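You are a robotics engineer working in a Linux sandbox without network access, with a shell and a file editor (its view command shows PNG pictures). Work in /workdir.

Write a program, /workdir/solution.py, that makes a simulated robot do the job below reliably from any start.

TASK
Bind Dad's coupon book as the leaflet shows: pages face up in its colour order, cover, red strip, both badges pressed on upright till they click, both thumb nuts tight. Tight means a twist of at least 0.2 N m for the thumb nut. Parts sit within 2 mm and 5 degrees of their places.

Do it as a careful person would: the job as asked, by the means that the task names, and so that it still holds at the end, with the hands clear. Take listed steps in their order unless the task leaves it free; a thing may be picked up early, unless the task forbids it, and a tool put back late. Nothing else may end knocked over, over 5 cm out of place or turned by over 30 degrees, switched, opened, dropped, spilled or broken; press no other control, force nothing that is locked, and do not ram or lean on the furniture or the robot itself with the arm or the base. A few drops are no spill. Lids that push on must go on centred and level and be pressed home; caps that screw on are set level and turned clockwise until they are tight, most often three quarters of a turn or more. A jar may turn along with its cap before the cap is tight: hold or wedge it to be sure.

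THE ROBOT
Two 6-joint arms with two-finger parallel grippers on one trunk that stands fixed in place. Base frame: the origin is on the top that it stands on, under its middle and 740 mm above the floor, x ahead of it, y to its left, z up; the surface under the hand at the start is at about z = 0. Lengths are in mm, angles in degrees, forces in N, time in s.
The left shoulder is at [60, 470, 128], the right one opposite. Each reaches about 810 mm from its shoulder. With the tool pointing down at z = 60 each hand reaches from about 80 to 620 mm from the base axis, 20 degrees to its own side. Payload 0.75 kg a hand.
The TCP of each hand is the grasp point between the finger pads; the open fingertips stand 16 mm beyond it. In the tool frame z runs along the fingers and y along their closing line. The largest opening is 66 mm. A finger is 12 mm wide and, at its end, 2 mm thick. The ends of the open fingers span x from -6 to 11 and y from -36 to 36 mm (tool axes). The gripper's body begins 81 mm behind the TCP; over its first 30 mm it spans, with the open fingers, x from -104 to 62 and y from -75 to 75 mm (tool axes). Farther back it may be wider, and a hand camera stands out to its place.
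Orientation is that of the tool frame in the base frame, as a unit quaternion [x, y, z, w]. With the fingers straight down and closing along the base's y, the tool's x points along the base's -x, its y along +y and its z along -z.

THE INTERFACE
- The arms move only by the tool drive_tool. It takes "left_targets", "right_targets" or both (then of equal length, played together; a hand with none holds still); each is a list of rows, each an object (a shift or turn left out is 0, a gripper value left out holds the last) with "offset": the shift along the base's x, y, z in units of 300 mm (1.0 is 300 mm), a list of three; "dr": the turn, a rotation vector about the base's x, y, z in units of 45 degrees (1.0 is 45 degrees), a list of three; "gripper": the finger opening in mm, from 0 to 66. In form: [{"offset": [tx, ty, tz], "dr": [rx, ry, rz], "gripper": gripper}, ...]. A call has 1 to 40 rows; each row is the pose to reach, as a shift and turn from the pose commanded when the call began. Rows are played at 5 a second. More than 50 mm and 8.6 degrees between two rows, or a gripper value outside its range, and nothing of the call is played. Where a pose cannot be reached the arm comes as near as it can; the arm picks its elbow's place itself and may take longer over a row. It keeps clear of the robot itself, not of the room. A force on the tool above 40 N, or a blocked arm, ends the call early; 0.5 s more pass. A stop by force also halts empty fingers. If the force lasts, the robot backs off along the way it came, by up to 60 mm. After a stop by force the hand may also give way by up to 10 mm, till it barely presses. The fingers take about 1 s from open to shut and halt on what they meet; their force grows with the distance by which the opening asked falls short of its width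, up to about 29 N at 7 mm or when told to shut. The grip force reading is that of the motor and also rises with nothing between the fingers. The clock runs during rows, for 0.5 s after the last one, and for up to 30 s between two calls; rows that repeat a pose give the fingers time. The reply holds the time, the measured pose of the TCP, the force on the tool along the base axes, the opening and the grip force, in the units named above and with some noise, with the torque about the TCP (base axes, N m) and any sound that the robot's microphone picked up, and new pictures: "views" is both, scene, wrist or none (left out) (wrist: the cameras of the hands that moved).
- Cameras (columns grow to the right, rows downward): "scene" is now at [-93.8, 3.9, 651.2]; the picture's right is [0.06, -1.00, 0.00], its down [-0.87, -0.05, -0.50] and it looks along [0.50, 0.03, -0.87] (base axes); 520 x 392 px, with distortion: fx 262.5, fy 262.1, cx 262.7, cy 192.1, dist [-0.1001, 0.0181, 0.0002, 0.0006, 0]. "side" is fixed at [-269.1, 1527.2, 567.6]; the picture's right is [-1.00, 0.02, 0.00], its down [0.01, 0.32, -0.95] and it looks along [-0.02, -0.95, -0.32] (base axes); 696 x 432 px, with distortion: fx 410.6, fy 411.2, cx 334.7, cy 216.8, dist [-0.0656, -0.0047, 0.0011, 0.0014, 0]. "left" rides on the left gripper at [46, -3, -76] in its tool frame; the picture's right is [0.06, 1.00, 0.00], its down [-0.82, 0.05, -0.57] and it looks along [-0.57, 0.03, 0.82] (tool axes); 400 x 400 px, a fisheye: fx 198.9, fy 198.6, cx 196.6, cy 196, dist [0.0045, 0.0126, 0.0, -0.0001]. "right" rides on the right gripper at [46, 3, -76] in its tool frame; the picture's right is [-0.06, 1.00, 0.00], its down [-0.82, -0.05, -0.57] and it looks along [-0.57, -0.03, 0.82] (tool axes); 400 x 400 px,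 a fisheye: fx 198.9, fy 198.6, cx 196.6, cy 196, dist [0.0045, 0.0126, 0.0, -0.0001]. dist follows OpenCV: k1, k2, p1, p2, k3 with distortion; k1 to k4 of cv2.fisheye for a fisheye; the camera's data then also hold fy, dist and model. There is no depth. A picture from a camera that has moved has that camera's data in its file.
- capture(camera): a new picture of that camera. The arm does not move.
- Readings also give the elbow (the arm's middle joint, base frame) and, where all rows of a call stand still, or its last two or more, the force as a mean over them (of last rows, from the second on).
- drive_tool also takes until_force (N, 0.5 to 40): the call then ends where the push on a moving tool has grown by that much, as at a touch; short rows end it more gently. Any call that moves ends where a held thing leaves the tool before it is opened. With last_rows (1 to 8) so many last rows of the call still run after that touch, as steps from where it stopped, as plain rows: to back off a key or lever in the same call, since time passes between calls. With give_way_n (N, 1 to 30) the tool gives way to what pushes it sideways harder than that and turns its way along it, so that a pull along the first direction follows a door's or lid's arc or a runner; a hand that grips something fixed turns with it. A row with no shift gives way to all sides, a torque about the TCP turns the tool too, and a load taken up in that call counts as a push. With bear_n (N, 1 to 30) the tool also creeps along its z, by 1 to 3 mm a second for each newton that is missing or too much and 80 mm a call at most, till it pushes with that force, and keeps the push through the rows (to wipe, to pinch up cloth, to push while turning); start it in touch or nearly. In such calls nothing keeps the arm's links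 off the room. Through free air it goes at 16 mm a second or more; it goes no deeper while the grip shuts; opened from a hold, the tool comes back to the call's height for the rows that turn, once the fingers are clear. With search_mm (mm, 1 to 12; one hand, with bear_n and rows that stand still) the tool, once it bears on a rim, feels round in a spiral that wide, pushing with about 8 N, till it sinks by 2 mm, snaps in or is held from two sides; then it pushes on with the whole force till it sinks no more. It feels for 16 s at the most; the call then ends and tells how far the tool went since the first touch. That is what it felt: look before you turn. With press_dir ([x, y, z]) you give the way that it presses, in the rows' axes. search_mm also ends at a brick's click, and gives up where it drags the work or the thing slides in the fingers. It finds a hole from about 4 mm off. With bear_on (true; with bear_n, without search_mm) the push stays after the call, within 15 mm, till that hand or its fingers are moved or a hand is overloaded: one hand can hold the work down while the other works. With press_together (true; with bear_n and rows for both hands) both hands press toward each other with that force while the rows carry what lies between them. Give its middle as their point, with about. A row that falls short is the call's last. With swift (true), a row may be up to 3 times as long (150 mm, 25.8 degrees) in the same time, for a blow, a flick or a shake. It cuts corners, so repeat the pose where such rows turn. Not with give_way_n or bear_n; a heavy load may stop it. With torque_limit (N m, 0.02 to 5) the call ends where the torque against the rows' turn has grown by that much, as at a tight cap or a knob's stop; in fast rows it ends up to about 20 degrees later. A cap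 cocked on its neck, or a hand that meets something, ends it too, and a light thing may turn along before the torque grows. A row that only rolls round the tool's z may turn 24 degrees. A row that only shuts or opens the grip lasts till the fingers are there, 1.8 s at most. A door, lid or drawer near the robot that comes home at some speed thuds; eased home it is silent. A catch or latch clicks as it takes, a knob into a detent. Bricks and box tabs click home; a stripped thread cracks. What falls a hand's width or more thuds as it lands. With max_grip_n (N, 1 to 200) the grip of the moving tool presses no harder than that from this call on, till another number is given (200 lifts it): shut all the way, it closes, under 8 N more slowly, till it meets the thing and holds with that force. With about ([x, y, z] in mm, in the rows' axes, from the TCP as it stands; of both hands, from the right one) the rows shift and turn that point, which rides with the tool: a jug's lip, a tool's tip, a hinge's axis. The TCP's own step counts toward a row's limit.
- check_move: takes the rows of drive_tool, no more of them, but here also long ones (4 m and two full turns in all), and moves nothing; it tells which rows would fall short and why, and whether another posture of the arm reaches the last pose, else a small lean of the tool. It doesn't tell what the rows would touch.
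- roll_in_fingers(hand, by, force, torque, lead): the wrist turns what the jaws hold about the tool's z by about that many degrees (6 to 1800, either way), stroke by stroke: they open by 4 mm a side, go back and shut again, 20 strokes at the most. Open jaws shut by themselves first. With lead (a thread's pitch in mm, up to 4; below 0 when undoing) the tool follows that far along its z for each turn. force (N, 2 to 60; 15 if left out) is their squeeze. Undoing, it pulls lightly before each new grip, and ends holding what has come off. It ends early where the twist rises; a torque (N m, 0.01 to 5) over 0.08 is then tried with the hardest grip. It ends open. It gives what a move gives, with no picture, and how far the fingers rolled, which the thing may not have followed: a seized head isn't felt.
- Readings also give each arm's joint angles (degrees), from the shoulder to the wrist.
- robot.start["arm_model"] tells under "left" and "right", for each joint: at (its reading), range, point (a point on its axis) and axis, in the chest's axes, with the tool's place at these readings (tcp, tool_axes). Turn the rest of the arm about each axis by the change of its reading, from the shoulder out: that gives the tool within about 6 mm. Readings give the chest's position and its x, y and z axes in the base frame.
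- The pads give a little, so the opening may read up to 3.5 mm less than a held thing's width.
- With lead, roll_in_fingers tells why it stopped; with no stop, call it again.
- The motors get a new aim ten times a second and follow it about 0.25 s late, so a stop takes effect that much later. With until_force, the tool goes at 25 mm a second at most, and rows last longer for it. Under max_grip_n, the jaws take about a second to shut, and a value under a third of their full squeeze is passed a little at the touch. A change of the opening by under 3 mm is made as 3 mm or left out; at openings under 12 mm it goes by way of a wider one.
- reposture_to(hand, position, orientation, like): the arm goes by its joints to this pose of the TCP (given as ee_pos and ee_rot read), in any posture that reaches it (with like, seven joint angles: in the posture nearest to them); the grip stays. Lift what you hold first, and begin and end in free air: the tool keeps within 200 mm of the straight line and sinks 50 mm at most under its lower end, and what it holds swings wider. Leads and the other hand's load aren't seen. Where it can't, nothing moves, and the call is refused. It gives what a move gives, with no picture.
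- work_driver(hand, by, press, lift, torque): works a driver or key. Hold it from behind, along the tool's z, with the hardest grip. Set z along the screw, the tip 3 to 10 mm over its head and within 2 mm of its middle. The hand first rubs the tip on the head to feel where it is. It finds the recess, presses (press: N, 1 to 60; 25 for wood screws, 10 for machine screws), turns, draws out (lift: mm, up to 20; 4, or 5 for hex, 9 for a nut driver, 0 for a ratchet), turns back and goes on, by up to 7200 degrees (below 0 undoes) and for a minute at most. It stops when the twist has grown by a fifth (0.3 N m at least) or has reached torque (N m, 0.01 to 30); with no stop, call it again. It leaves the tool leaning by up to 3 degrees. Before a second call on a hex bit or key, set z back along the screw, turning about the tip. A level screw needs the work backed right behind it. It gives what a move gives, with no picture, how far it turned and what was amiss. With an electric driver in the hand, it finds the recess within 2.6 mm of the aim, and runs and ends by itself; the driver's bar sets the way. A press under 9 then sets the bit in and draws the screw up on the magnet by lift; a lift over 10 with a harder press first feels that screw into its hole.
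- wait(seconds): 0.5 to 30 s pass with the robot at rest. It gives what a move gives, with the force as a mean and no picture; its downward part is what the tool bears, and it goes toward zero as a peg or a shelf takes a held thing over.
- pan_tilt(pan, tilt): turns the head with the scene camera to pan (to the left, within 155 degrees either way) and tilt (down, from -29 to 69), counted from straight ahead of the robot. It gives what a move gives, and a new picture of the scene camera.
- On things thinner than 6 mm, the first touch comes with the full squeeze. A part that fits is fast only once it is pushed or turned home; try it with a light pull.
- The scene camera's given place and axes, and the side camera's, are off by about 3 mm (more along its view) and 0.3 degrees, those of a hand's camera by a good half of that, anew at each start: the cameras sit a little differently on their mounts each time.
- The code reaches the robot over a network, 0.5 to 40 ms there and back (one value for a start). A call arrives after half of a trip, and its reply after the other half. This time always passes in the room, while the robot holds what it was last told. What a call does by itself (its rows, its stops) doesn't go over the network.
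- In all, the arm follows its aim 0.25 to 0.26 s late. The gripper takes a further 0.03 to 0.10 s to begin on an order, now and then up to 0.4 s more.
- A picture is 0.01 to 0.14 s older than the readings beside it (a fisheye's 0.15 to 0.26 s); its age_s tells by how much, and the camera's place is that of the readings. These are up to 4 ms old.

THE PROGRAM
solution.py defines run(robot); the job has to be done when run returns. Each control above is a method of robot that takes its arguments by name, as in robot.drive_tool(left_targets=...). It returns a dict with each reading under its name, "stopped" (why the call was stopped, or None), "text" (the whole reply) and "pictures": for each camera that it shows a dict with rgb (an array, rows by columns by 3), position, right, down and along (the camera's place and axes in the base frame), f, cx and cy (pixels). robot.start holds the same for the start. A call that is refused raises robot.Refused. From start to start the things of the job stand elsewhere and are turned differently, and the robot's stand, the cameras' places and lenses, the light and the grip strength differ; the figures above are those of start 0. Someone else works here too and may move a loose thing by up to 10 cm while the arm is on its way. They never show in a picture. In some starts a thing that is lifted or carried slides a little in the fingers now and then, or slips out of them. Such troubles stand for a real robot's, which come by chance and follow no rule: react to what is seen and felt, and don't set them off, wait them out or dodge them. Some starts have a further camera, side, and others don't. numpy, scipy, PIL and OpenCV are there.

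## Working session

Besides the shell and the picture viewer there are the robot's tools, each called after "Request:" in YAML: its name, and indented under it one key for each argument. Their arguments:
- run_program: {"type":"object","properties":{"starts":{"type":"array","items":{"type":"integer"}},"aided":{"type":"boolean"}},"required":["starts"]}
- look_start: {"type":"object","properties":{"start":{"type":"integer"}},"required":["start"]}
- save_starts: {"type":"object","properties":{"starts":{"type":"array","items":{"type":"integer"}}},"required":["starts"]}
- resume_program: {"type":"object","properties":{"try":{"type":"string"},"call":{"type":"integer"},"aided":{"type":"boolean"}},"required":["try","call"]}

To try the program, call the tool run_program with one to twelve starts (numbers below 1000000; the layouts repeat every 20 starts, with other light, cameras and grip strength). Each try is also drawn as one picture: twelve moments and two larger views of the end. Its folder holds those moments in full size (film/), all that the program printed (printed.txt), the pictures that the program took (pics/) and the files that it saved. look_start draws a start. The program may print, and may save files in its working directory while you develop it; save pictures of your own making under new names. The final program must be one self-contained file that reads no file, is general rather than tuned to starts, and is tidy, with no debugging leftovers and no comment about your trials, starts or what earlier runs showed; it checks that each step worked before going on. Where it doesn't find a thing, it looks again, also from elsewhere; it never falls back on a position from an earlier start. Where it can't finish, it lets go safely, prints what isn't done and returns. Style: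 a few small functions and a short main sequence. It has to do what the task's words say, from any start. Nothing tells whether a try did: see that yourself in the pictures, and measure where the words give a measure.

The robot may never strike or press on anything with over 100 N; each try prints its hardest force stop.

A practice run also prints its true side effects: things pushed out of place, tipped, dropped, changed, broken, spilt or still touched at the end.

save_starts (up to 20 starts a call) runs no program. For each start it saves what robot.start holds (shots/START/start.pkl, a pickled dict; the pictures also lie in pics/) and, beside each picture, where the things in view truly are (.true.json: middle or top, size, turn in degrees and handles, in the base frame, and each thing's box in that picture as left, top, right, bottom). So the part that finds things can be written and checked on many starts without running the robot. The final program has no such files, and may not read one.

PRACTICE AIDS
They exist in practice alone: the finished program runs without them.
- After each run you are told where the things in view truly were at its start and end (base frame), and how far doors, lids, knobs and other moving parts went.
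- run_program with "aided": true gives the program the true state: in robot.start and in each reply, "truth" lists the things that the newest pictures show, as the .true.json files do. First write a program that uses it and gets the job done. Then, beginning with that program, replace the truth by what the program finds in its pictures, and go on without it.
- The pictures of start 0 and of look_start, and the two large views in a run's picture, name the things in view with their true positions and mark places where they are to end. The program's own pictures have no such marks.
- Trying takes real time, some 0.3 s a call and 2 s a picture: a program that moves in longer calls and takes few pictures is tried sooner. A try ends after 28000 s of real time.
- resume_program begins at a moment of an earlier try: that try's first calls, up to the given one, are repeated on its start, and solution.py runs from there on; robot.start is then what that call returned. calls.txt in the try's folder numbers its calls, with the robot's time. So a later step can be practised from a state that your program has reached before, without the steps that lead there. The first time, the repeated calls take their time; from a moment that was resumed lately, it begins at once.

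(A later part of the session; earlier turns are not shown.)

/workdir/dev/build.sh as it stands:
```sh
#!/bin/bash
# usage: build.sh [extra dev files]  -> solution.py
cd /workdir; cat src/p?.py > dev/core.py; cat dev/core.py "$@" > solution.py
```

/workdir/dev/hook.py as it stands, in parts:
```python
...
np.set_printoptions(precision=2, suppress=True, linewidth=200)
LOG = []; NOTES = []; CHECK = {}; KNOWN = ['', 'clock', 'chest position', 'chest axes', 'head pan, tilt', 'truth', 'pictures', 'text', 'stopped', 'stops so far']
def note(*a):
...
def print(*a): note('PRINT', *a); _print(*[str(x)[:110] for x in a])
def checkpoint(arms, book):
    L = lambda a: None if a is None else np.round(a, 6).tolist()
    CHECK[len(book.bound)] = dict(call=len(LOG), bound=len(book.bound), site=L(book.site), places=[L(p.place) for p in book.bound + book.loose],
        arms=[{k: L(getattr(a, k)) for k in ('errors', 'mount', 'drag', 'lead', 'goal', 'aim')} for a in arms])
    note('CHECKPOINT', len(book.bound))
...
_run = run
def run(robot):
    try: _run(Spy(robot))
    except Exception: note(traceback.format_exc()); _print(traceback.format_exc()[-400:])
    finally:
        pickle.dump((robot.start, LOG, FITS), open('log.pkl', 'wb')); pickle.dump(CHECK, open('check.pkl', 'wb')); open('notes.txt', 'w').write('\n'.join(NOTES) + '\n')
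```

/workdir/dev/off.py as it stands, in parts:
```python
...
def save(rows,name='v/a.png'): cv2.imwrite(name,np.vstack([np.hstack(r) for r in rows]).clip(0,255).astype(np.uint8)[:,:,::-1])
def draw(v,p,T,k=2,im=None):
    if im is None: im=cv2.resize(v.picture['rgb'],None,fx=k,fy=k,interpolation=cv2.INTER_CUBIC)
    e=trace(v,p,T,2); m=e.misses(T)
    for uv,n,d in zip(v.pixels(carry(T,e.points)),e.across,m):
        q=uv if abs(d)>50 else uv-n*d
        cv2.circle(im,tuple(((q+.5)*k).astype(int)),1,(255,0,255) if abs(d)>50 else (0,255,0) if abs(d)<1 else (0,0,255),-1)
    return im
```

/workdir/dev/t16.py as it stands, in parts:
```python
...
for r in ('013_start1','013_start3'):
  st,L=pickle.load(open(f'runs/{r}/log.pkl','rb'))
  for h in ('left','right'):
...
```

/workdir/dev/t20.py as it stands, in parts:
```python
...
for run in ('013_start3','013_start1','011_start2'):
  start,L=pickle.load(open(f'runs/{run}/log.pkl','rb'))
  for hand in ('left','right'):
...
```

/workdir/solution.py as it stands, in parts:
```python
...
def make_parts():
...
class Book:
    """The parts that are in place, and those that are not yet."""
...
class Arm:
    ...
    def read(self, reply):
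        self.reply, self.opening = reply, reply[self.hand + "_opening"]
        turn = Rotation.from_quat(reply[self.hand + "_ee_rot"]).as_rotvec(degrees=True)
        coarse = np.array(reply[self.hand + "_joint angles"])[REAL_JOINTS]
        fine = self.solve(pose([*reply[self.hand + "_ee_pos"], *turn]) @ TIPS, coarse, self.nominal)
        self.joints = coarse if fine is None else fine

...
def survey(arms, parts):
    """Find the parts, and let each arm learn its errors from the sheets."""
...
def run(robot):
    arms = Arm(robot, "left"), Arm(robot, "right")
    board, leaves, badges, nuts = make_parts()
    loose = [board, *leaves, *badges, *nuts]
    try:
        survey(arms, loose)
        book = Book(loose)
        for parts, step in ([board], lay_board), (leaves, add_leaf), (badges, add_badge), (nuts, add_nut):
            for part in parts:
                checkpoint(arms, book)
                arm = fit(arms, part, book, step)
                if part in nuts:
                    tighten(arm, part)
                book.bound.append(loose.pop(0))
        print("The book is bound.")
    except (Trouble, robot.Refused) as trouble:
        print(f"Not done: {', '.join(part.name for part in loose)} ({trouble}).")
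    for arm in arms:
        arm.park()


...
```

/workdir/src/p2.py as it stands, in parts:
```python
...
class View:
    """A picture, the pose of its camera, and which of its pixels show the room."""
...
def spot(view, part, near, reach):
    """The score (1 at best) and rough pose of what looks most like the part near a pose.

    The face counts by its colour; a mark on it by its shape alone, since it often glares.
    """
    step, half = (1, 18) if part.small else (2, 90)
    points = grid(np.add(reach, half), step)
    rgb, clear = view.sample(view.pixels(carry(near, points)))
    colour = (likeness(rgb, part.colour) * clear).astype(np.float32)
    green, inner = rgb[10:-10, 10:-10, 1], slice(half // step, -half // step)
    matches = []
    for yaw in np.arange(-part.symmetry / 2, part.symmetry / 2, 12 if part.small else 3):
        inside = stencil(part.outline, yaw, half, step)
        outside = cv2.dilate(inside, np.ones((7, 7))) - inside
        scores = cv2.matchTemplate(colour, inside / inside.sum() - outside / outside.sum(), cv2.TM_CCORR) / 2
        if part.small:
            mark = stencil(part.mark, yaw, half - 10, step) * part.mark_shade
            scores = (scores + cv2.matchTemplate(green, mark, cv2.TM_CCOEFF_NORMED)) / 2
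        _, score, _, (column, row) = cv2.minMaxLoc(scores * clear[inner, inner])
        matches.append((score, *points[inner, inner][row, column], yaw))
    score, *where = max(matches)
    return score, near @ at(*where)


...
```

```bash
cd /workdir; head -90 runs/024_start5/notes.txt | cut -c1-220; grep -h "see back" runs/024_start8/notes.txt | head -12 | cut -c1-200; cat dev/show.py
```

```text
3 scene back board 0.85 [ 266. -104.    8.    0.    0.  -18.]
3 scene red page 0.64 [346. 282.  21.   0.   0. -87.]
3 scene orange page 0.89 [384. 138.  21.   0.   0.   3.]
3 scene yellow page 0.59 [ 442. -416.   21.    0.    0.  -87.]
3 scene green page 0.68 [258. 278.  21.   0.   0. -87.]
3 scene blue page 0.89 [ 266. -416.   21.    0.    0.  -90.]
3 scene white page 0.65 [436. 286.  21.   0.   0. -87.]
3 scene cover 0.83 [ 354. -414.   21.    0.    0.  -90.]
3 scene strip 0.75 [ 354. -310.   23.    0.    0.    0.]
3 scene star badge 0.58 [255. 134.  15.   0.   0.   0.]
3 scene heart badge 0.57 [ 455. -259.   15.    0.    0.    0.]
3 scene first thumb nut 0.66 [ 241. -265.   20.    0.    0.    0.]
3 scene second thumb nut 0.6 [ 350. -259.   20.    0.    0.    0.]
17 cal left 24 1181 0.93 [ 1.03  1.65 -1.06  0.17  0.08 -0.05  0.18 -0.23 -0.28 -1.76  2.11  1.07  0.03 -0.11 -0.03  0.01 -0.11 -0.   -2.09 -0.37 -0.55 -0.27  0.03  0.04]
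19 scene back board 0.85 [ 266. -104.    8.    0.    0.  -18.]
19 scene red page 0.64 [346. 282.  21.   0.   0. -87.]
19 scene orange page 0.89 [384. 138.  21.   0.   0.   3.]
19 scene yellow page 0.59 [ 442. -416.   21.    0.    0.  -87.]
19 scene green page 0.68 [258. 278.  21.   0.   0. -87.]
19 scene blue page 0.9 [ 266. -416.   21.    0.    0.  -90.]
19 scene white page 0.64 [436. 286.  21.   0.   0. -87.]
19 scene cover 0.83 [ 354. -414.   21.    0.    0.  -90.]
19 scene strip 0.75 [ 354. -310.   23.    0.    0.    0.]
19 scene star badge 0.58 [255. 134.  15.   0.   0.   0.]
19 scene heart badge 0.57 [ 455. -259.   15.    0.    0.    0.]
19 scene first thumb nut 0.66 [ 241. -265.   20.    0.    0.    0.]
19 scene second thumb nut 0.6 [ 350. -260.   20.    0.    0.    0.]
33 cal right 22 1061 0.98 [-2.38  4.57  2.44 -0.06 -0.18 -0.07  1.17  0.04 -0.1  -0.96 -0.58  1.59  0.01  0.03 -0.07  0.   -0.04 -0.   -0.34 -1.72 -3.3  -0.02 -0.01  0.01]
34 CHECKPOINT 0
34 ===== back board right 90.3
36   see back board 0.76 0.97 [ 263.37 -104.18    9.55    1.6     0.89  -16.25] [-2.63 -0.18  1.55  1.71  0.63  1.75]
38   see back board 0.89 0.97 [ 263.36 -103.58    9.96   -1.55    1.4   -16.4 ] [-0.01  0.6   0.42 -3.04  0.94 -0.11]
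38  measured back board 0.97 [ 263.2  -103.84    9.49] -16.35 [-0.81  0.2 ]
38   facing [[0.0, 0.0], [1.43, 1.45]]
38  SEATED? back board [ 34.2  -78.81   1.49   0.     0.   -16.35]
41    settle [ 0.94  0.82  1.9   0.26 -0.11 -0.48]
42   see back board 0.85 0.95 [ 263.18 -103.27    9.14    0.27   -0.    163.7 ] [-0.02  0.58 -0.35  0.03  0.18  0.05]
44  gripped back board 57.0 [  0.22   0.77   3.95   0.3    0.16 179.54]
47   held back board 0.94 [ -0.12   0.33   4.28   0.54   0.32 179.53]
52   see back board 0.88 0.98 [ 228.61  -25.21    9.9    -1.72    0.79 -178.78] [ 0.36 -0.29  0.19  0.53  1.06  0.13]
54   see back board 0.89 0.98 [ 228.78  -24.97   10.08   -1.95   -0.66 -179.11] [ 0.16  0.24  0.18 -0.93  0.14 -0.32]
54  measured back board 0.99 [228.67 -25.09   9.94] -178.97 [ 1.13 -0.27]
54   facing [[1.5, 1.41], [0.0, 0.0]]
54  SEATED? back board [-0.33 -0.05  1.94  0.    0.    1.03]
54 CHECKPOINT 1
54 ===== red page left 49.3
57   see back board 0.85 0.98 [ 233.69  -28.72   10.21   -1.66   -0.55 -179.31] [ 5.02 -3.63  0.27 -0.36  1.06 -0.34]
59   see back board 0.89 0.97 [ 233.73  -29.32   10.1    -1.76    0.34 -179.28] [ 0.04 -0.6  -0.1   0.57  0.07  0.02]
59  measured back board 0.97 [233.71 -29.05  10.08] -179.28 [1.07 0.15]
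59   facing [[0.95, 1.49], [0.0, 0.0]]
61   see red page 0.86 0.97 [346.03 281.8   21.15   0.11   0.57 -87.03] [ 0.03 -0.2   0.15  0.43  0.31 -0.04]
63   see red page 0.87 0.97 [345.85 282.53  20.66  -0.25   0.13 -87.08] [-0.18  0.73 -0.49 -0.51 -0.07 -0.05]
63  measured red page 0.97 [345.94 282.3   20.89] -87.06 [ 0.02 -0.22]
63   facing [[135.41, 128.63], [8.1, 16.85]]
63  SEATED? red page [106.23 311.27   7.8    0.     0.    92.22]
66    settle [ 1.27 -0.52 -1.73 -0.04 -0.24  0.36]
67   see red page 0.83 0.97 [346.42 282.68  20.6   -0.02  -0.04 -87.05] [ 0.49  0.39 -0.28 -0.04 -0.01  0.01]
69  gripped red page 57.0 [ 1.39  2.98  8.67  0.38 -0.13  0.37]
72   held red page 0.97 [ 1.91  0.25  9.21  0.11 -0.2   0.61]
72   see back board -0.0 0.0 [243.65 -18.93  10.08   0.     0.   -92.66] [ 9.95 10.12  0.    0.   -0.   86.61]
72 PRINT red page: the book has moved
74   held red page 0.96 [ 1.8   0.35  9.01 -0.02 -0.45  0.59]
77 ===== red page left 185.0
79   see back board 0.88 0.97 [ 233.28  -28.96   10.22   -1.46   -1.13 -179.28] [-0.42  0.08  0.13 -0.73  0.93 -0.01]
81   see back board 0.91 0.96 [ 233.79  -28.95   10.11   -1.43    0.02 -179.21] [ 0.51  0.01 -0.1   0.74 -0.01  0.07]
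81  measured back board 0.96 [233.68 -28.96  10.25] -179.26 [1.18 0.33]
81   facing [[1.53, 1.33], [0.0, 0.0]]
83   see red page 0.82 0.97 [345.79 283.12  21.    -0.17  -0.07 -87.28] [-0.68  0.07 -1.35  0.14  0.09 -0.05]
85   see red page 0.87 0.97 [345.87 283.19  20.62  -0.91   0.47 -87.42] [ 0.08  0.07 -0.38 -0.15  0.82 -0.15]
85  measured red page 0.97 [345.82 283.05  20.88] -87.36 [-0.02 -0.42]
85   facing [[144.3, 113.24], [7.87, 14.38]]
85  SEATED? red page [106.14 311.94   7.63   0.     0.    91.9 ]
88    settle [ 1.39 -1.54 -1.03 -0.03 -0.26  0.55]
89    settle [ 0.33  0.38 -1.7   0.04  0.18 -0.18]
90   see red page 0.85 0.97 [345.9  283.24  20.61  -0.06  -0.04 -87.39] [ 0.08  0.19 -0.27 -0.06  0.01 -0.03]
92  gripped red page 56.7 [-0.07  0.72  7.57 -0.15 -0.14 -0.3 ]
95   held red page 0.96 [ 0.12  0.09  8.56 -0.12 -0.11 -0.13]
95   see back board -0.0 0.03 [243.34 -18.83  10.25  -0.     0.   -91.66] [ 9.66 10.14 -0.    0.    0.   87.6 ]
95 PRINT red page: the book has moved
97   held red page 0.96 [-0.08  0.19  8.23 -0.09 -0.42 -0.16]
100 ===== red page left 236.2
102   see back board 0.87 0.98 [ 233.3   -29.07   10.23   -1.18   -0.92 -179.38] [-0.37 -0.11 -0.02 -0.6   0.75 -0.13]
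104   see back board 0.89 0.99 [ 233.47  -29.03   10.11   -1.39   -1.14 -179.2 ] [ 0.17  0.04 -0.13 -0.14  0.13  0.17]
104  measured back board 0.97 [233.44 -29.07  10.17] -179.3 [0.91 0.61]
104   facing [[1.62, 1.48], [0.0, 0.0]]
106   see red page 0.87 0.97 [345.66 282.95  21.13  -0.11   0.54 -86.95] [-0.24 -0.64 -1.37  0.43  0.5   0.04]
108   see red page 0.86 0.97 [345.86 283.6   20.57  -0.44  -0.01 -87.01] [ 0.19  0.65 -0.56 -0.56 -0.15 -0.05]
108  measured red page 0.97 [345.76 283.38  20.87] -86.99 [ 0.15 -0.39]
108   facing [[131.93, 119.1], [7.64, 15.58]]
108  SEATED? red page [106.32 312.38   7.7    0.     0.    92.3 ]
36   see back board 0.9 0.93 [368.28  -2.39   6.61   0.62   0.37 -47.36] [ 2.28 -2.39 -1.39  0.7   0.09  0.64]
38   see back board 0.92 0.91 [368.12  -2.25   6.96   0.15   0.99 -47.41] [-0.15  0.15  0.35 -0.18  0.73 -0.04]
44   see back board 0.87 0.97 [367.31  -2.05   7.32  -0.03   0.07 -47.54] [-0.81  0.24  0.56 -0.    0.08 -0.17]
54   see back board 0.86 0.96 [230.92   4.63   8.13   1.84   2.01 179.96] [ 0.99  1.3  -1.13 -1.39  1.07  0.09]
56   see back board 0.87 0.96 [230.83   4.37   9.1    1.9    1.8  179.94] [-0.09 -0.26  0.97  0.13  0.04 -0.02]
69   see back board -0.0 0.0 [240.54  14.48   8.41   0.     0.   -93.27] [10.05  9.99  0.    0.   -0.   86.79]
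76   see back board 0.87 0.97 [231.11   4.62   8.25   2.02   1.77 179.92] [ 0.62  0.13 -0.15 -1.13  1.29 -0.  ]
78   see back board 0.83 0.97 [230.9    4.07   9.01   1.91   0.62 179.97] [-0.21 -0.55  0.76  0.73 -0.07  0.03]
91   see back board -0.0 0.03 [240.68  14.34   8.35   0.     0.   -93.53] [10.13  9.99  0.    0.   -0.   86.51]
98   see back board 0.88 0.97 [230.99   4.69   8.15   1.65   1.91 179.89] [ 0.44  0.33 -0.2  -1.22  1.05 -0.05]
100   see back board 0.83 0.97 [231.21   4.37   8.91   2.32  -0.25 179.91] [ 0.22 -0.32  0.76  1.37  0.43 -0.  ]
114   see back board 0.0 0.07 [239.85  14.53   8.37  -0.01  -0.   -89.53] [ 8.94  9.98 -0.01 -0.    0.01 90.57]
from off import *
import sys,os
def load(r):
    f=f'runs/{r}/meas.pkl'; return pickle.load(open(f if os.path.exists(f) else 'dev/meas.pkl','rb'))
b,l,g,n=make_parts(); PP={p.name:p for p in [b,POSTS]+l+g+n}
if __name__=='__main__':
    M=load(sys.argv[1]); ims=[]; k=float(os.environ.get('K',1.3))
    for i in map(int,sys.argv[2:]):
        im=None
        for m in M:
            if m[0]==i and m[2] in PP: im=draw(View(**m[1]),PP[m[2]],m[5][1],k,im)
        im=im[:int(310*k)].copy(); cv2.putText(im,str(i),(5,20),0,.7,(255,255,0)); ims.append(im)
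    c=min(len(ims),int(4/k)); ims+=[ims[0]*0]*(-len(ims)%c)
    save([ims[i:i+c] for i in range(0,len(ims),c)])
```

```bash
cd /workdir && python3 - <<'EOF'
p='src/p2.py'; s=open(p).read()
s=s.replace('''            scores = (scores + cv2.matchTemplate(green, mark, cv2.TM_CCOEFF_NORMED)) / 2
        _, score, _, (column, row) = cv2.minMaxLoc(scores * clear[inner, inner])''','''            scores = (scores + cv2.matchTemplate(green, mark, cv2.TM_CCOEFF_NORMED) * clear[inner, inner]) / 2
        _, score, _, (column, row) = cv2.minMaxLoc(scores)''')
open(p,'w').write(s)
EOF
cat > dev/show.py <<'EOF'
from off import *
import sys,os
def load(r): return pickle.load(open(f'runs/{r}/log.pkl','rb'))
def view_of(d):
    sh=d['picture']['rgb'].shape[:2]; return View(d['picture'],d['camera'],np.unpackbits(d['clear']).reshape(sh),d['joints'])
b,l,g,n=make_parts(); PP={p.name:p for p in [b]+l+g+n}
if __name__=='__main__':
    S,L,M=load(sys.argv[1]); ims=[]; k=float(os.environ.get('K',1.3))
    for i in map(int,sys.argv[2:]):
        im=None
        for m in M:
            if m[0]==i: im=draw(view_of(m[1]),PP[m[2]],m[5][1],k,im)
        if im is None: im=cv2.resize(list(L[i-1][2]['pictures'].values())[0]['rgb'],(round(400*k),)*2)
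        im=im[:int(310*k)].copy(); cv2.putText(im,str(i),(5,20),0,.7,(255,255,0)); ims.append(im)
    c=min(len(ims),int(4/k)); ims+=[ims[0]*0]*(-len(ims)%c)
    save([ims[i:i+c] for i in range(0,len(ims),c)])
EOF
cat > dev/resume.py <<'EOF'
# resume.py RUN K [extra]: build a solution.py that goes on from checkpoint K of RUN; prints the call number
import sys,pickle,subprocess
run,k=sys.argv[1],int(sys.argv[2]); c=pickle.load(open(f'runs/{run}/check.pkl','rb'))[k]
subprocess.run(['dev/build.sh',*sys.argv[3:],'dev/hook.py'])
total=int(open(f'runs/{run}/calls.txt').read().split('\n')[-2].split()[0]); own=len(pickle.load(open(f'runs/{run}/log.pkl','rb'))[1])
s=open('solution.py').read()
s=s.replace('''        survey(arms, loose)
        book = Book(loose)
''','''        book = restore(arms, loose)
''').replace("                checkpoint(arms, book)\n","                if part in book.bound: continue\n                checkpoint(arms, book)\n")
s=s.replace("    try: _run(Spy","    for h in ('left', 'right'): robot.start['pictures'].setdefault(h, dict(right=[1,0,0], down=[0,1,0], along=[0,0,1], position=[0,0,0]))\n    try: _run(Spy")
s+=f'''
STATE = {c!r}
def restore(arms, loose):
    for a, d in zip(arms, STATE['arms']):
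        for k, v in d.items(): setattr(a, k, np.array(v))
    for p, place in zip(loose, STATE['places']): p.place = np.array(place)
    book = Book(loose); book.site = np.array(STATE['site'])
    for _ in range(STATE['bound']): book.bound.append(loose.pop(0))
    return book
'''
open('solution.py','w').write(s); print('resume at call',total-own+c['call'])
EOF
dev/build.sh dev/hook.py
```

```text
(no output)
```

Request:
run_program:
  starts: [5,8,9,10]
  aided: true

```text
start 5: the program ran to its end; ended at 926 s after 410 calls; force stops 0; side effects: none; picture: runs/025_start5/film.png
truly, at the start (base frame, mm): book back board middle [269.0, -111.0, 23.0], turned 163.0 degrees; coupon page middle [350.0, 271.0, 20.0], turned -87.0 degrees; coupon page middle [392.0, 134.0, 20.0], turned 3.0 degrees; coupon page middle [448.0, -431.0, 20.0], turned -90.0 degrees; coupon page middle [260.0, 267.0, 20.0], turned -87.0 degrees; coupon page middle [268.0, -432.0, 20.0], turned -90.0 degrees; coupon page middle [440.0, 275.0, 20.0], turned -87.0 degrees; book front board middle [358.0, -426.0, 22.0], turned -90.0 degrees; spine strip middle [357.0, -319.0, 21.0], turned 0.0 degrees; star badge middle [256.0, 128.0, 11.0], turned -87.0 degrees; thumb nut middle [242.0, -272.0, 13.0], turned -115.0 degrees; heart badge middle [457.0, -267.0, 11.0], turned -90.0 degrees; thumb nut middle [352.0, -268.0, 13.0], turned -90.0 degrees; cover tray middle [357.0, -381.0, 9.0], turned -90.0 degrees; page tray middle [352.0, 227.0, 9.0], turned -87.0 degrees; coupon book leaflet middle [620.0, -69.0, 133.0], turned -89.0 degrees
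truly, at the end (base frame, mm): book back board middle [227.0, -43.0, 23.0], turned 166.0 degrees; coupon page middle [227.0, -42.0, 9.0], turned 166.0 degrees; coupon page middle [227.0, -43.0, 12.0], turned 166.0 degrees; coupon page middle [228.0, -43.0, 15.0], turned 166.0 degrees; coupon page middle [228.0, -43.0, 18.0], turned 166.0 degrees; coupon page middle [228.0, -43.0, 21.0], turned 166.0 degrees; coupon page middle [228.0, -43.0, 24.0], turned 166.0 degrees; book front board middle [234.0, -44.0, 29.0], turned 166.0 degrees; spine strip middle [229.0, -64.0, 31.0], turned 166.0 degrees; star badge middle [255.0, 127.0, 11.0], turned -87.0 degrees; thumb nut middle [242.0, -272.0, 13.0], turned -115.0 degrees; heart badge middle [457.0, -267.0, 11.0], turned -90.0 degrees; thumb nut middle [352.0, -268.0, 13.0], turned -90.0 degrees; cover tray middle [357.0, -381.0, 9.0], turned -90.0 degrees; page tray middle [352.0, 228.0, 9.0], turned -88.0 degrees; napkin middle [642.0, -424.0, 22.0], its own corners [[614.0, -323.0, 1.0], [655.0, -447.0, 1.0], [661.0, -528.0, 1.0], [585.0, -359.0, 1.0]], 24% lying open
truly, parts that move: blue gift mailer right front ear turns from 90 (shut) to 0 (open) degrees: -0 at the start, -0 to -0 on the way, -0 at the end; blue gift mailer front wall turns from 90 (shut) to 0 (open) degrees: 0 at the start, 0 to 0 on the way, 0 at the end
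star badge: the book has moved
star badge: [232. -85.  91.] is out of the left arm's reach
star badge: [232. -85.  91.] is out of the left arm's reach
star badge: [232. -85.  91.] is out of the left arm's reach
star badge: [232. -85.  91.] is out of the left arm's reach
Not done: star badge, heart badge, first thumb nut, second thumb nut (the star badge does not get into its pla

start 8: the program ran to its end; ended at 1036 s after 472 calls; force stops 1, the hardest at 100 N; side effects: none; picture: runs/025_start8/film.png
truly, at the start (base frame, mm): book back board middle [377.0, 4.0, 23.0], turned -47.0 degrees; coupon page middle [334.0, 357.0, 20.0], turned -97.0 degrees; coupon page middle [354.0, 215.0, 20.0], turned -7.0 degrees; coupon page middle [445.0, -331.0, 20.0], turned -90.0 degrees; coupon page middle [245.0, 368.0, 20.0], turned -97.0 degrees; coupon page middle [265.0, -331.0, 20.0], turned -90.0 degrees; coupon page middle [424.0, 347.0, 20.0], turned -97.0 degrees; book front board middle [355.0, -325.0, 22.0], turned -90.0 degrees; spine strip middle [355.0, -218.0, 21.0], turned 0.0 degrees; star badge middle [219.0, 231.0, 11.0], turned -97.0 degrees; thumb nut middle [296.0, -165.0, 13.0], turned 30.0 degrees; heart badge middle [455.0, -167.0, 11.0], turned -90.0 degrees; thumb nut middle [350.0, -167.0, 13.0], turned -90.0 degrees; page tray middle [329.0, 313.0, 9.0], turned -97.0 degrees; cover tray middle [355.0, -280.0, 9.0], turned -90.0 degrees; coupon book leaflet middle [615.0, 20.0, 133.0], turned -90.0 degrees
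truly, at the end (base frame, mm): book back board middle [228.0, 7.0, 23.0], turned -174.0 degrees; coupon page middle [228.0, 8.0, 9.0], turned -174.0 degrees; coupon page middle [228.0, 7.0, 12.0], turned -174.0 degrees; coupon page middle [227.0, 7.0, 15.0], turned -174.0 degrees; coupon page middle [228.0, 7.0, 18.0], turned -174.0 degrees; coupon page middle [228.0, 8.0, 21.0], turned -174.0 degrees; coupon page middle [228.0, 7.0, 24.0], turned -174.0 degrees; book front board middle [233.0, 8.0, 29.0], turned -174.0 degrees; spine strip middle [235.0, -11.0, 31.0], turned -174.0 degrees; star badge middle [228.0, 181.0, 11.0], turned -85.0 degrees; thumb nut middle [296.0, -165.0, 13.0], turned 30.0 degrees; heart badge middle [455.0, -167.0, 11.0], turned -90.0 degrees; thumb nut middle [350.0, -167.0, 13.0], turned -90.0 degrees; page tray middle [333.0, 298.0, 9.0], turned -95.0 degrees; cover tray middle [355.0, -280.0, 9.0], turned -90.0 degrees; red t-shirt middle [629.0, 410.0, 35.0], its own corners (two of the hem, then the upper outer ends) [[548.0, 415.0, 2.0], [624.0, 433.0, 1.0], [645.0, 312.0, 1.0], [568.0, 483.0, 3.0]], the middle of its top edge [721.0, 357.0, 2.0], 17% lying open
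cover: the book has moved
star badge: the book has moved
star badge: the book has moved
star badge: the book has moved
star badge: stopped in row 1 (left hand): the force on the tool passed its limit at 100 N (the readings are fr
star badge: the fingers missed the star badge
Not done: star badge, heart badge, first thumb nut, second thumb nut (the star badge does not get into its pla

start 9: the program ran to its end; ended at 1664 s after 736 calls; force stops 0; side effects: none; picture: runs/025_start9/film.png
truly, at the start (base frame, mm): book back board middle [321.0, 70.0, 23.0], turned -154.0 degrees; coupon page middle [355.0, 364.0, 20.0], turned -90.0 degrees; coupon page middle [391.0, 225.0, 20.0], turned 0.0 degrees; coupon page middle [445.0, -331.0, 20.0], turned -90.0 degrees; coupon page middle [265.0, 364.0, 20.0], turned -90.0 degrees; coupon page middle [265.0, -331.0, 20.0], turned -90.0 degrees; coupon page middle [445.0, 364.0, 20.0], turned -90.0 degrees; book front board middle [355.0, -325.0, 22.0], turned -90.0 degrees; spine strip middle [355.0, -218.0, 21.0], turned 0.0 degrees; star badge middle [255.0, 225.0, 11.0], turned -90.0 degrees; thumb nut middle [179.0, -251.0, 7.0], turned 107.0 degrees; heart badge middle [455.0, -167.0, 11.0], turned -90.0 degrees; thumb nut middle [350.0, -167.0, 13.0], turned -90.0 degrees; cover tray middle [355.0, -280.0, 9.0], turned -90.0 degrees; page tray middle [355.0, 320.0, 9.0], turned -90.0 degrees; coupon book leaflet middle [615.0, 20.0, 133.0], turned -90.0 degrees
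truly, at the end (base frame, mm): book back board middle [256.0, -65.0, 23.0], turned -92.0 degrees; coupon page middle [257.0, -64.0, 10.0], turned -92.0 degrees; coupon page middle [257.0, -65.0, 12.0], turned -93.0 degrees; coupon page middle [256.0, -64.0, 15.0], turned -92.0 degrees; coupon page middle [256.0, -64.0, 18.0], turned -92.0 degrees; coupon page middle [257.0, -65.0, 21.0], turned -92.0 degrees; coupon page middle [256.0, -64.0, 24.0], turned -92.0 degrees; book front board middle [256.0, -58.0, 30.0], turned -92.0 degrees; spine strip middle [276.0, -59.0, 31.0], turned -92.0 degrees; star badge middle [246.0, -4.0, 34.0], turned -93.0 degrees; thumb nut middle [278.0, -15.0, 41.0], turned -163.0 degrees; heart badge middle [242.0, -112.0, 34.0], turned -91.0 degrees; thumb nut middle [330.0, -185.0, 13.0], turned -85.0 degrees; page tray middle [355.0, 320.0, 9.0], turned -90.0 degrees; cover tray middle [344.0, -297.0, 9.0], turned -85.0 degrees; red t-shirt middle [629.0, 410.0, 35.0], its own corners (two of the hem, then the upper outer ends) [[548.0, 415.0, 2.0], [624.0, 433.0, 1.0], [645.0, 312.0, 1.0], [568.0, 483.0, 3.0]], the middle of its top edge [721.0, 357.0, 2.0], 17% lying open
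yellow page: the book has moved
blue page: the book has moved
blue page: the book has moved
blue page: the book has moved
white page: the book has moved
Not done: first thumb nut, second thumb nut (the first thumb nut does not get tight).

start 10: the program ran to its end; ended at 1337 s after 623 calls; force stops 0; side effects: none; picture: runs/025_start10/film.png
truly, at the start (base frame, mm): book back board middle [363.0, 99.0, 23.0], turned 11.0 degrees; coupon page middle [340.0, 409.0, 20.0], turned -100.0 degrees; coupon page middle [352.0, 265.0, 20.0], turned -10.0 degrees; coupon page middle [445.0, -281.0, 20.0], turned -90.0 degrees; coupon page middle [252.0, 424.0, 20.0], turned -100.0 degrees; coupon page middle [265.0, -281.0, 20.0], turned -90.0 degrees; coupon page middle [429.0, 393.0, 20.0], turned -100.0 degrees; book front board middle [355.0, -275.0, 22.0], turned -90.0 degrees; spine strip middle [355.0, -168.0, 21.0], turned 0.0 degrees; star badge middle [218.0, 289.0, 11.0], turned -100.0 degrees; thumb nut middle [169.0, -253.0, 7.0], turned 175.0 degrees; heart badge middle [455.0, -117.0, 11.0], turned -90.0 degrees; thumb nut middle [350.0, -117.0, 13.0], turned -90.0 degrees; page tray middle [333.0, 365.0, 9.0], turned -100.0 degrees; cover tray middle [355.0, -230.0, 9.0], turned -90.0 degrees; coupon book leaflet middle [615.0, 70.0, 133.0], turned -90.0 degrees
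truly, at the end (base frame, mm): book back board middle [234.0, 22.0, 23.0], turned -179.0 degrees; coupon page middle [234.0, 22.0, 9.0], turned -179.0 degrees; coupon page middle [234.0, 22.0, 12.0], turned -179.0 degrees; coupon page middle [234.0, 22.0, 15.0], turned -179.0 degrees; coupon page middle [234.0, 22.0, 18.0], turned -179.0 degrees; coupon page middle [233.0, 21.0, 21.0], turned -179.0 degrees; coupon page middle [234.0, 21.0, 24.0], turned -179.0 degrees; book front board middle [240.0, 21.0, 29.0], turned -179.0 degrees; spine strip middle [241.0, 1.0, 31.0], turned -179.0 degrees; star badge middle [218.0, 289.0, 11.0], turned -100.0 degrees; thumb nut middle [169.0, -253.0, 7.0], turned 175.0 degrees; heart badge middle [455.0, -117.0, 11.0], turned -90.0 degrees; thumb nut middle [350.0, -117.0, 13.0], turned -90.0 degrees; page tray middle [333.0, 365.0, 9.0], turned -100.0 degrees; cover tray middle [355.0, -230.0, 9.0], turned -90.0 degrees; red t-shirt middle [629.0, 460.0, 35.0], its own corners (two of the hem, then the upper outer ends) [[548.0, 465.0, 2.0], [624.0, 483.0, 1.0], [645.0, 362.0, 1.0], [568.0, 533.0, 3.0]], the middle of its top edge [721.0, 407.0, 2.0], 17% lying open
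truly, parts that move: blue gift mailer front wall turns from 90 (shut) to 0 (open) degrees: 0 at the start, 0 to 0 on the way, 0 at the end; blue gift mailer left front ear turns from 90 (shut) to 0 (open) degrees: -0 at the start, -0 to -0 on the way, -0 at the end
star badge: the star badge is not to be seen
star badge: the star badge is not to be seen
star badge: the star badge is not to be seen
star badge: the star badge is not to be seen
star badge: the star badge is not to be seen
Not done: star badge, heart badge, first thumb nut, second thumb nut (the star badge does not get into its pla
```

```bash
cd /workdir; for s in 5 8 9 10; do echo "== $s"; grep -E "PROBE|PRINT|STOPPED|SEARCH" runs/025_start$s/notes.txt | cut -c1-100 | sed 's/  */ /g' | head -34 | paste - - ; done
```

```text
== 5
82 PROBE red page [ 0.58 -0.7 -7.21 -0.91 -0.04 -0.28]	115 PROBE orange page [-0.34 -0.24 -5.64 -0.14 0.17 -0.04]
147 PROBE yellow page [-0.13 0. -7.36 -0.43 -0.33 0.21]	181 PROBE green page [-0.06 -1.14 -1.86 -0.52 -0.06 -0.78]
193 PROBE green page [ 0.47 -0.2 -6.87 -0.52 0.98 0.2 ]	228 PROBE blue page [-0.13 -0.22 -7.69 -0.55 -0.2 -0.14]
265 PROBE white page [ 0.36 -1.9 -1.89 -0.76 -0.03 -0.26]	274 PROBE white page [ 0.65 -2.1 -2.18 -0.8 0.15 -0.38]
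283 PROBE white page [ 0.21 -1.92 -1.64 -0.31 0.16 -0.14]	294 PROBE white page [-0.48 0.28 -7.38 0.05 -0.11 0.14]
327 PROBE cover [-0.1 -0.34 -7.5 -0.44 -0.02 0.2 ]	357 PROBE strip [ 0.33 -0.53 -7.21 0.23 0.76 0.45]
403 PRINT star badge: the book has moved	408 PRINT star badge: [232. -85. 91.] is out of the left arm's reach
408 PRINT star badge: [232. -85. 91.] is out of the left arm's reach	408 PRINT star badge: [232. -85. 91.] is out of the left arm's reach
408 PRINT star badge: [232. -85. 91.] is out of the left arm's reach	408 PRINT Not done: star badge, heart badge, first thumb nut, second thumb nut (the star badge does 
== 8
74 PROBE red page [ 0.14 0.98 -7.12 -0.4 -0.07 -0.12]	102 PROBE orange page [ 0.49 0.16 -8.17 0.37 -0.14 -0.31]
137 PROBE yellow page [ 1.04 0.07 -7.68 -0.11 -0.19 0.09]	173 PROBE green page [-0.09 1.3 -8.08 0.05 0.21 0.21]
210 PROBE blue page [ 0.37 -0.75 -7.94 0.42 0.49 -0.09]	245 PROBE white page [ 0.36 -0.11 -8.66 0.28 -0.04 -0.21]
272 PRINT cover: the book has moved	301 PROBE cover [ 0.18 0.08 -8.14 -1.36 0. -0.12]
326 PROBE strip [ 0.17 0.35 -7.33 -0.34 -0.11 -0.08]	381 PRINT star badge: the book has moved
406 PRINT star badge: the book has moved	431 PRINT star badge: the book has moved
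452 STOPPED stopped in row 1 (left hand): the force on the tool passed its limit at 100 N (the readi	452 PRINT star badge: stopped in row 1 (left hand): the force on the tool passed its limit at 100 N 
468 PRINT star badge: the fingers missed the star badge	470 PRINT Not done: star badge, heart badge, first thumb nut, second thumb nut (the star badge does 
== 9
75 PROBE red page [ 0.86 0.69 -7.27 -0.75 0.47 -0.28]	104 PROBE orange page [ 0.84 0.52 -7.12 -0.28 0.71 -0.2 ]
131 PRINT yellow page: the book has moved	162 PROBE yellow page [ 0.29 0.4 -6.98 0.25 1.18 0.24]
198 PROBE green page [ 0.31 -0.78 -6.48 -0.41 0.1 -0.07]	225 PRINT blue page: the book has moved
249 PRINT blue page: the book has moved	272 PRINT blue page: the book has moved
302 PROBE blue page [ 0.05 0.44 -1.18 0.06 -0.19 -0.02]	311 PROBE blue page [-0.51 -0.46 -8.18 0.15 -0.35 0.23]
338 PRINT white page: the book has moved	375 PROBE white page [ 0.28 -0.08 -10.02 0. 0.15 0.07]
410 PROBE cover [ 0.57 0.38 -2.38 -0.27 0.08 0.08]	418 PROBE cover [ 0.37 0.07 -6.91 0.49 0.69 -0.13]
446 PROBE strip [ 0.33 0.8 -6.14 0.09 0.08 0.24]	546 PROBE first thumb nut [ 0.67 0.85 -1.53 0.54 -0.26 -0.16]
558 PROBE first thumb nut [ 0.68 0.43 -1.99 0.2 -0.36 0.02]	566 PROBE first thumb nut [ 1.09 -0.97 -8.22 0.09 -0.25 0.09]
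734 PRINT Not done: first thumb nut, second thumb nut (the first thumb nut does not get tight).	
== 10
80 PROBE red page [-0.03 0.17 -7.93 -0.46 0.08 -0.13]	111 PROBE orange page [-0.81 -0.57 -5.56 -0.24 -0.26 -0.14]
149 PROBE yellow page [-0.26 -0.58 -6.27 0.1 -0.27 0.1 ]	185 PROBE green page [-0.15 0.47 -7.2 -0.36 -0.33 -0.16]
222 PROBE blue page [ 0.31 0.14 -11.33 -0.32 0.03 0.21]	259 PROBE white page [-0.01 -0.45 -6.16 0.08 0.15 0.04]
305 PROBE cover [ 0.58 0.93 -2.92 -0.06 0. -0.21]	318 PROBE cover [ 0.81 0.42 -6.35 -0.49 0.36 -0.34]
348 PROBE strip [-0.39 -0.69 -7.33 0.38 0.3 -0.31]	365 SEARCH star badge 0.6 [ 355. -117. 15. 0. 0. 24.]
375 SEARCH star badge 0.58 [ 359. -119. 15. 0. 0. 24.]	385 SEARCH star badge 0.56 [ 353. -115. 15. 0. 0. 12.]
395 SEARCH star badge 0.58 [ 359. -119. 15. 0. 0. 24.]	405 SEARCH star badge 0.61 [ 355. -117. 15. 0. 0. 12.]
405 PRINT star badge: the star badge is not to be seen	419 SEARCH star badge 0.59 [ 355. -116. 15. 0. 0. -12.]
429 SEARCH star badge 0.59 [ 359. -119. 15. 0. 0. 24.]	439 SEARCH star badge 0.55 [ 353. -114. 15. 0. 0. -12.]
449 SEARCH star badge 0.59 [ 359. -119. 15. 0. 0. 12.]	459 SEARCH star badge 0.62 [ 355. -117. 15. 0. 0. 12.]
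459 PRINT star badge: the star badge is not to be seen	473 SEARCH star badge 0.6 [ 355. -116. 15. 0. 0. 12.]
483 SEARCH star badge 0.59 [ 359. -119. 15. 0. 0. 24.]	493 SEARCH star badge 0.55 [ 353. -115. 15. 0. 0. 12.]
503 SEARCH star badge 0.58 [ 359. -118. 15. 0. 0. 24.]	513 SEARCH star badge 0.62 [ 355. -116. 15. 0. 0. -12.]
513 PRINT star badge: the star badge is not to be seen	527 SEARCH star badge 0.62 [ 355. -116. 15. 0. 0. 24.]
537 SEARCH star badge 0.59 [ 359. -119. 15. 0. 0. 12.]	547 SEARCH star badge 0.58 [ 353. -115. 15. 0. 0. 12.]
557 SEARCH star badge 0.59 [ 359. -119. 15. 0. 0. 24.]	567 SEARCH star badge 0.63 [ 355. -117. 15. 0. 0. 12.]
567 PRINT star badge: the star badge is not to be seen	581 SEARCH star badge 0.62 [ 355. -116. 15. 0. 0. 12.]
```

```bash
cd /workdir && for s in 5 8 9; do grep -B2 "book has moved" runs/025_start$s/notes.txt | grep -v -e PRINT -e '^--' | sed 's/  */ /g' | cut -c1-150; done; grep -B14 -A3 "STOPPED" runs/025_start8/notes.txt | sed 's/  */ /g' | cut -c1-300; grep -A12 "CHECKPOINT 9" runs/025_start10/notes.txt | sed 's/  */ /g'; grep "scene" runs/025_start10/notes.txt | tail -4
```

```text
403 held star badge 0.78 [ 0.59 0.19 6.6 -0.08 0.29 -0.16]
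403 see strip 0.42 0.5 [226.38 -59.67 36.32 -0.01 0. 166.98] [-8.72 -9.3 -0. -0.01 -0.01 -8.41]
272 held cover 0.99 [ 1.18 -0.18 10.62 0.1 -0.55 179.87]
272 see white page 0.29 0.95 [ 235.74 -4.86 27.14 -0. 0.05 -177.65] [-0.11 0.16 0.02 0.03 0. 0.01]
381 held star badge 0.81 [ 2.01 0.45 7.91 -0.05 -0.2 0.46]
381 see strip 0.48 0.4 [ 226.42 -14.47 34.71 0.03 0.01 -172.37] [-2.83 -0.31 0.13 0.01 0.02 4.93]
406 held star badge 0.95 [-1.12 0.5 6.33 -0.07 0.17 0.1 ]
406 see strip 0.32 0.4 [227.46 -5.86 35.09 -0.01 -0.01 179.24] [ 0.73 9.25 -0.03 0.01 -0.01 -6.01]
431 held star badge 0.58 [-2.1 0.46 6.68 0.04 0.34 6.48]
431 see strip 0.34 0.37 [ 226.06 -13.36 34.9 0.01 0. -174.91] [-0.62 1.95 0.04 0. -0.01 -0.3 ]
131 held yellow page 0.94 [ 0.03 0.01 9.91 -0.36 0.42 179.38]
131 see orange page 0.28 0.94 [ 235.8 8.55 15.37 0.02 0.05 -179.33] [-0.09 0.04 0.15 0.03 -0.01 -0. ]
225 held blue page 0.96 [ 0.41 0.09 9.27 -0.2 0.46 179.96]
225 see green page 0.29 0.96 [237.02 6.55 21.14 -0.01 -0.08 178.94] [ 0.01 0.02 0.16 0.05 -0.01 -0.05]
249 held blue page 0.96 [ 0.53 0.07 10.03 0.32 0.05 179.9 ]
249 see green page 0.29 0.94 [237.24 6.4 21.17 -0.01 -0.04 178.92] [ 0.22 -0.31 0.08 0.03 -0.01 -0.09]
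272 held blue page 0.96 [ 0.25 0.06 9.54 0.53 -0.28 179.85]
272 see green page 0.29 0.95 [236.82 6.5 21.37 0. -0.01 178.88] [-0.12 -0.29 0.24 0. 0. -0.16]
338 held white page 0.96 [ 0.03 -0.04 10.44 0.01 -0.21 0.3 ]
338 see blue page 0.29 0.94 [234.1 8.72 23.41 0.01 0.07 176.18] [ 0.48 0.53 -0.13 -0.04 0.01 -0.07]
431 PRINT star badge: the book has moved
433 held star badge 0.91 [-2.12 0.54 3.61 0.05 0.35 10.98]
436 ===== star badge left 964.3
438 see strip 0.82 1.0 [ 226.79 -15.59 34.59 -0.75 0.37 -174.82] [ 0.11 -0.29 -0.27 0.22 0.5 -0.21]
440 see strip 0.81 0.99 [ 226.85 -15.35 35.06 -0.91 -0.26 -174.75] [ 0.07 0.25 0.47 -0.42 0.08 0.07]
440 measured strip 1.0 [226.75 -15.4 34.86] -174.76 [0.42 0.72]
442 see star badge 0.72 1.0 [220.84 188.67 9.49 -0. -0. -5.31] [-1.18 -1.74 -4.43 0.22 0.1 2.86]
444 see star badge 0.76 1.0 [221.89 189.46 9.91 -0. 0. -5.11] [ 1.05 0.79 0.42 -0. 0. 0.2 ]
444 measured star badge 0.96 [221.08 188.91 12.92] -5.1 [-0.01 -0.01]
444 SEATED? star badge [-56.53 167.51 -25.94 0. 0. 79.67]
447 settle [-7.17 12.59 3.53 -0.02 0.12 0.13]
448 settle [-1.09 2.07 1.08 0.08 -0.08 0.22]
449 settle [-0.26 1.09 2.11 -0.15 -0.09 -0.12]
450 see star badge 0.69 1.0 [222.42 188.83 13.03 0. 0. -4.82] [ 1.34 -0.08 0.11 0. 0. 0.27]
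452 STOPPED stopped in row 1 (left hand): the force on the tool passed its limit at 100 N (the readings are from after the stop); the commanded pose is now the measured one
452 PRINT star badge: stopped in row 1 (left hand): the force on the tool passed its limit at 100 N (the readings are from after the stop); the commanded pose is now the measured one
454 ===== star badge left 999.4
456 see strip 0.82 1.0 [ 226.74 -16.29 33.69 0.11 0.62 -174.23] [-0.01 -0.89 -1.16 0.41 -0.05 0.54]
355 CHECKPOINT 9
355 ===== star badge right 782.9
357 see star badge 0.49 0.51 [ 353.19 -119.18 39.77 0. 0. -20.13] [ -5.81 -0.18 24.77 0. 0. -20.13]
359 see star badge 0.53 0.46 [ 349.7 -116.17 36.38 0. 0. 12.61] [-9.3 2.83 21.38 0. 0. 12.61]
361 see star badge 0.49 0.47 [ 351.31 -118.6 39.07 0. 0. -12.15] [ -7.69 0.4 24.07 0. 0. -12.15]
363 see star badge 0.38 0.66 [ 353.46 -116.77 26.19 -0. 0.01 16.93] [-5.54 2.23 11.19 -0. 0.01 16.93]
365 SEARCH star badge 0.6 [ 355. -117. 15. 0. 0. 24.]
367 see star badge 0.44 0.61 [ 353.42 -118.34 39.35 0. 0. 7.8 ] [ -1.58 -1.34 24.35 0. 0. -16.2 ]
369 see star badge 0.58 0.45 [ 348.09 -117.18 41.89 -0. 0. 21.56] [-5.33 1.16 2.54 -0. -0. 13.76]
371 see star badge 0.55 0.48 [ 350.71 -119.11 44.76 -0. -0. 25.46] [-2.71 -0.78 5.42 -0. -0. 17.66]
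373 see star badge 0.57 0.44 [ 348.25 -112.63 43.2 -0. 0. 31.35] [-5.17 5.71 3.85 -0. -0. 23.55]
375 SEARCH star badge 0.58 [ 359. -119. 15. 0. 0. 24.]
377 see star badge 0.44 0.58 [ 353.33 -118.76 38.37 0. -0. 37.73] [-5.67 0.24 23.37 0. -0. 13.73]
19 scene star badge 0.58 [ 359. -119.   15.    0.    0.    0.]
19 scene heart badge 0.6 [ 459. -117.   15.    0.    0.    0.]
19 scene first thumb nut 0.76 [ 171. -252.   20.    0.    0.    0.]
19 scene second thumb nut 0.61 [219. 285.  20.   0.   0.   0.]
```

```bash
cd /workdir && sed -n '/CHECKPOINT 9/,$p' runs/025_start8/notes.txt | sed 's/  */ /g' | grep -v -e "see strip" | cut -c1-130 | head -64; python3 dev/show.py 025_start8 378 381 406 431 433 450 456 464 466
```

```text
333 CHECKPOINT 9
333 ===== star badge left 565.1
338 measured strip 0.98 [237.66 -24.87 34.28] -178.37 [0.32 2.1 ]
340 see star badge 0.78 1.0 [212.74 226.74 11.95 0. 0. -7.42] [-2.26 0.74 -3.05 0. 0. -7.42]
342 see star badge 0.76 1.0 [214.02 226.79 10.73 0. 0. -7.21] [ 1.28 0.06 -1.22 -0. 0. 0.21]
342 measured star badge 1.0 [212.86 226.92 14.32] -7.28 [-0.02 0. ]
342 SEATED? star badge [-77.86 218.27 -23.96 0. 0. 81.09]
345 settle [ 1.42 -2.56 1.18 -0.36 0.06 0.19]
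346 settle [ 0.55 -0.59 -0.02 0.2 -0.07 0.18]
347 see star badge 0.71 1.0 [213.44 227.01 14.27 0. 0.01 -6.99] [ 0.58 0.09 -0.05 0. 0.01 0.28]
349 gripped star badge 21.0 [ 1.67 -0.86 7.22 -0.06 -0.21 0.47]
350 held star badge 0.97 [ 2.02 0.42 7.26 -0.06 -0.2 0.03]
353 held star badge 0.95 [ 2.02 0.4 7.21 -0.06 -0.19 0.03]
353 cover 0.99 [-0.02 1.28 0.15 -0.01 -0.01 -0.53]
356 settle [-0.26 0.12 3.06 -0.18 -0.22 0.09]
357 settle [-0.3 -0.04 1.34 -0.02 -0.06 0.09]
360 PRESSED False [292.76 6.09 41.26 -0.3 -0.83 -89.16]
361 TEXT the left tool went since the first touch: [-6.3, 5.9, -3.8]
364 held star badge 0.86 [ 2.02 0.41 7.32 -0.05 -0.19 0.11]
364 cover 0.99 [-0.99 -2.62 0.36 0.05 -0.06 2.78]
367 settle [9.15 0.81 4.79 1.05 0.17 0.1 ]
368 settle [-0.54 -3.48 4.42 -0.45 -0.26 0.01]
369 settle [ 0.62 -3.46 4.67 -0.22 -0.01 0. ]
370 settle [-0.45 -1.85 4.62 -0.38 -0.18 -0.14]
371 settle [-0.86 -2.85 3.91 -0.38 -0.18 -0.14]
372 settle [-0.38 -2.1 1.31 -0.22 -0.02 0.03]
373 settle [-0.72 -0.7 2.61 -0.15 0.21 -0.46]
374 settle [ 0.54 0.42 -0.65 0.18 -0.1 -0.13]
377 PRESSED False [282.4 18.71 40.15 0.03 -0.57 -84.53]
378 TEXT the left tool went since the first touch: [0.1, -0.3, 0.1]
381 held star badge 0.81 [ 2.01 0.45 7.91 -0.05 -0.2 0.46]
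381 PRINT star badge: the book has moved
383 held star badge 0.78 [ 2.01 0.46 7.96 -0.06 -0.21 1. ]
386 ===== star badge left 866.4
390 measured strip 1.0 [226.73 -15.11 35.12] -174.75 [0.83 1.64]
392 see star badge 0.77 0.98 [214.02 212.3 9.28 -0. 0. -8.21] [-1.07 0.59 -6.09 0.98 0.75 -0.81]
394 see star badge 0.72 1.0 [215.39 212.63 10.17 -0. 0. -8.4 ] [ 1.37 0.33 0.89 -0. 0. -0.19]
394 measured star badge 0.97 [214.32 212.25 13.87] -8.53 [-0.01 -0.01]
394 SEATED? star badge [-63.26 190.55 -25.25 0. 0. 76.22]
397 settle [-6.05 11.7 2.86 0.09 0.08 0.22]
398 settle [-1.23 3.3 1.28 -0.13 0.1 0.22]
399 settle [-1.47 0.53 0.31 -0.12 0.11 -0. ]
400 see star badge 0.72 1.0 [215.18 212.23 13.69 0. 0.01 -8.36] [ 0.86 -0.03 -0.18 0. 0.01 0.17]
402 gripped star badge 21.0 [-1.4 2.66 6.25 -0.07 0.16 0.18]
403 held star badge 0.97 [-1.12 0.5 6.33 -0.07 0.16 -0.48]
406 held star badge 0.95 [-1.12 0.5 6.33 -0.07 0.17 0.1 ]
406 PRINT star badge: the book has moved
408 held star badge 0.97 [-1.12 0.49 6.3 -0.07 0.18 -0.32]
411 ===== star badge left 915.5
415 measured strip 0.98 [226.67 -15.31 34.86] -174.61 [ 0.52 -0.05]
417 see star badge 0.73 0.98 [217.43 199.62 10.61 -0. -0. -8.05] [-1.2 -3.26 -2.8 0.24 0.16 0.59]
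419 see star badge 0.72 1.0 [218.88 199.98 10.39 -0. 0. -7.98] [ 1.45 0.36 -0.22 0. 0. 0.06]
419 measured star badge 0.97 [217.71 199.62 14.47] -8.03 [-0.01 -0. ]
419 SEATED? star badge [-59.71 178. -24.39 0. 0. 76.57]
422 settle [-5.99 11.57 4.71 -0.04 -0.2 0.15]
423 settle [-1.31 2.95 -0.37 -0. 0.12 -0.06]
424 settle [-1.25 1.04 0.43 -0. 0.14 0.05]
425 see star badge 0.73 1.0 [218.72 199.63 14.07 -0. 0.02 -7.9 ] [ 1. 0.01 -0.4 0. 0.02 0.13]
427 gripped star badge 21.0 [-2.11 3.23 6.77 0.04 0.32 0.08]
428 held star badge 1.0 [-2.1 0.42 6.84 0.04 0.33 0.06]
431 held star badge 0.58 [-2.1 0.46 6.68 0.04 0.34 6.48]
431 PRINT star badge: the book has moved
433 held star badge 0.91 [-2.12 0.54 3.61 0.05 0.35 10.98]
436 ===== star badge left 964.3Traceback (most recent call last):
  File "/workdir/dev/show.py", line 13, in <module>
    if im is None: im=cv2.resize(list(L[i-1][2]['pictures'].values())[0]['rgb'],(round(400*k),)*2)
                                 ~~~~~~~~~~~~~~~~~~~~~~~~~~~~~~~~~~~~^^^
IndexError: list index out of range
```

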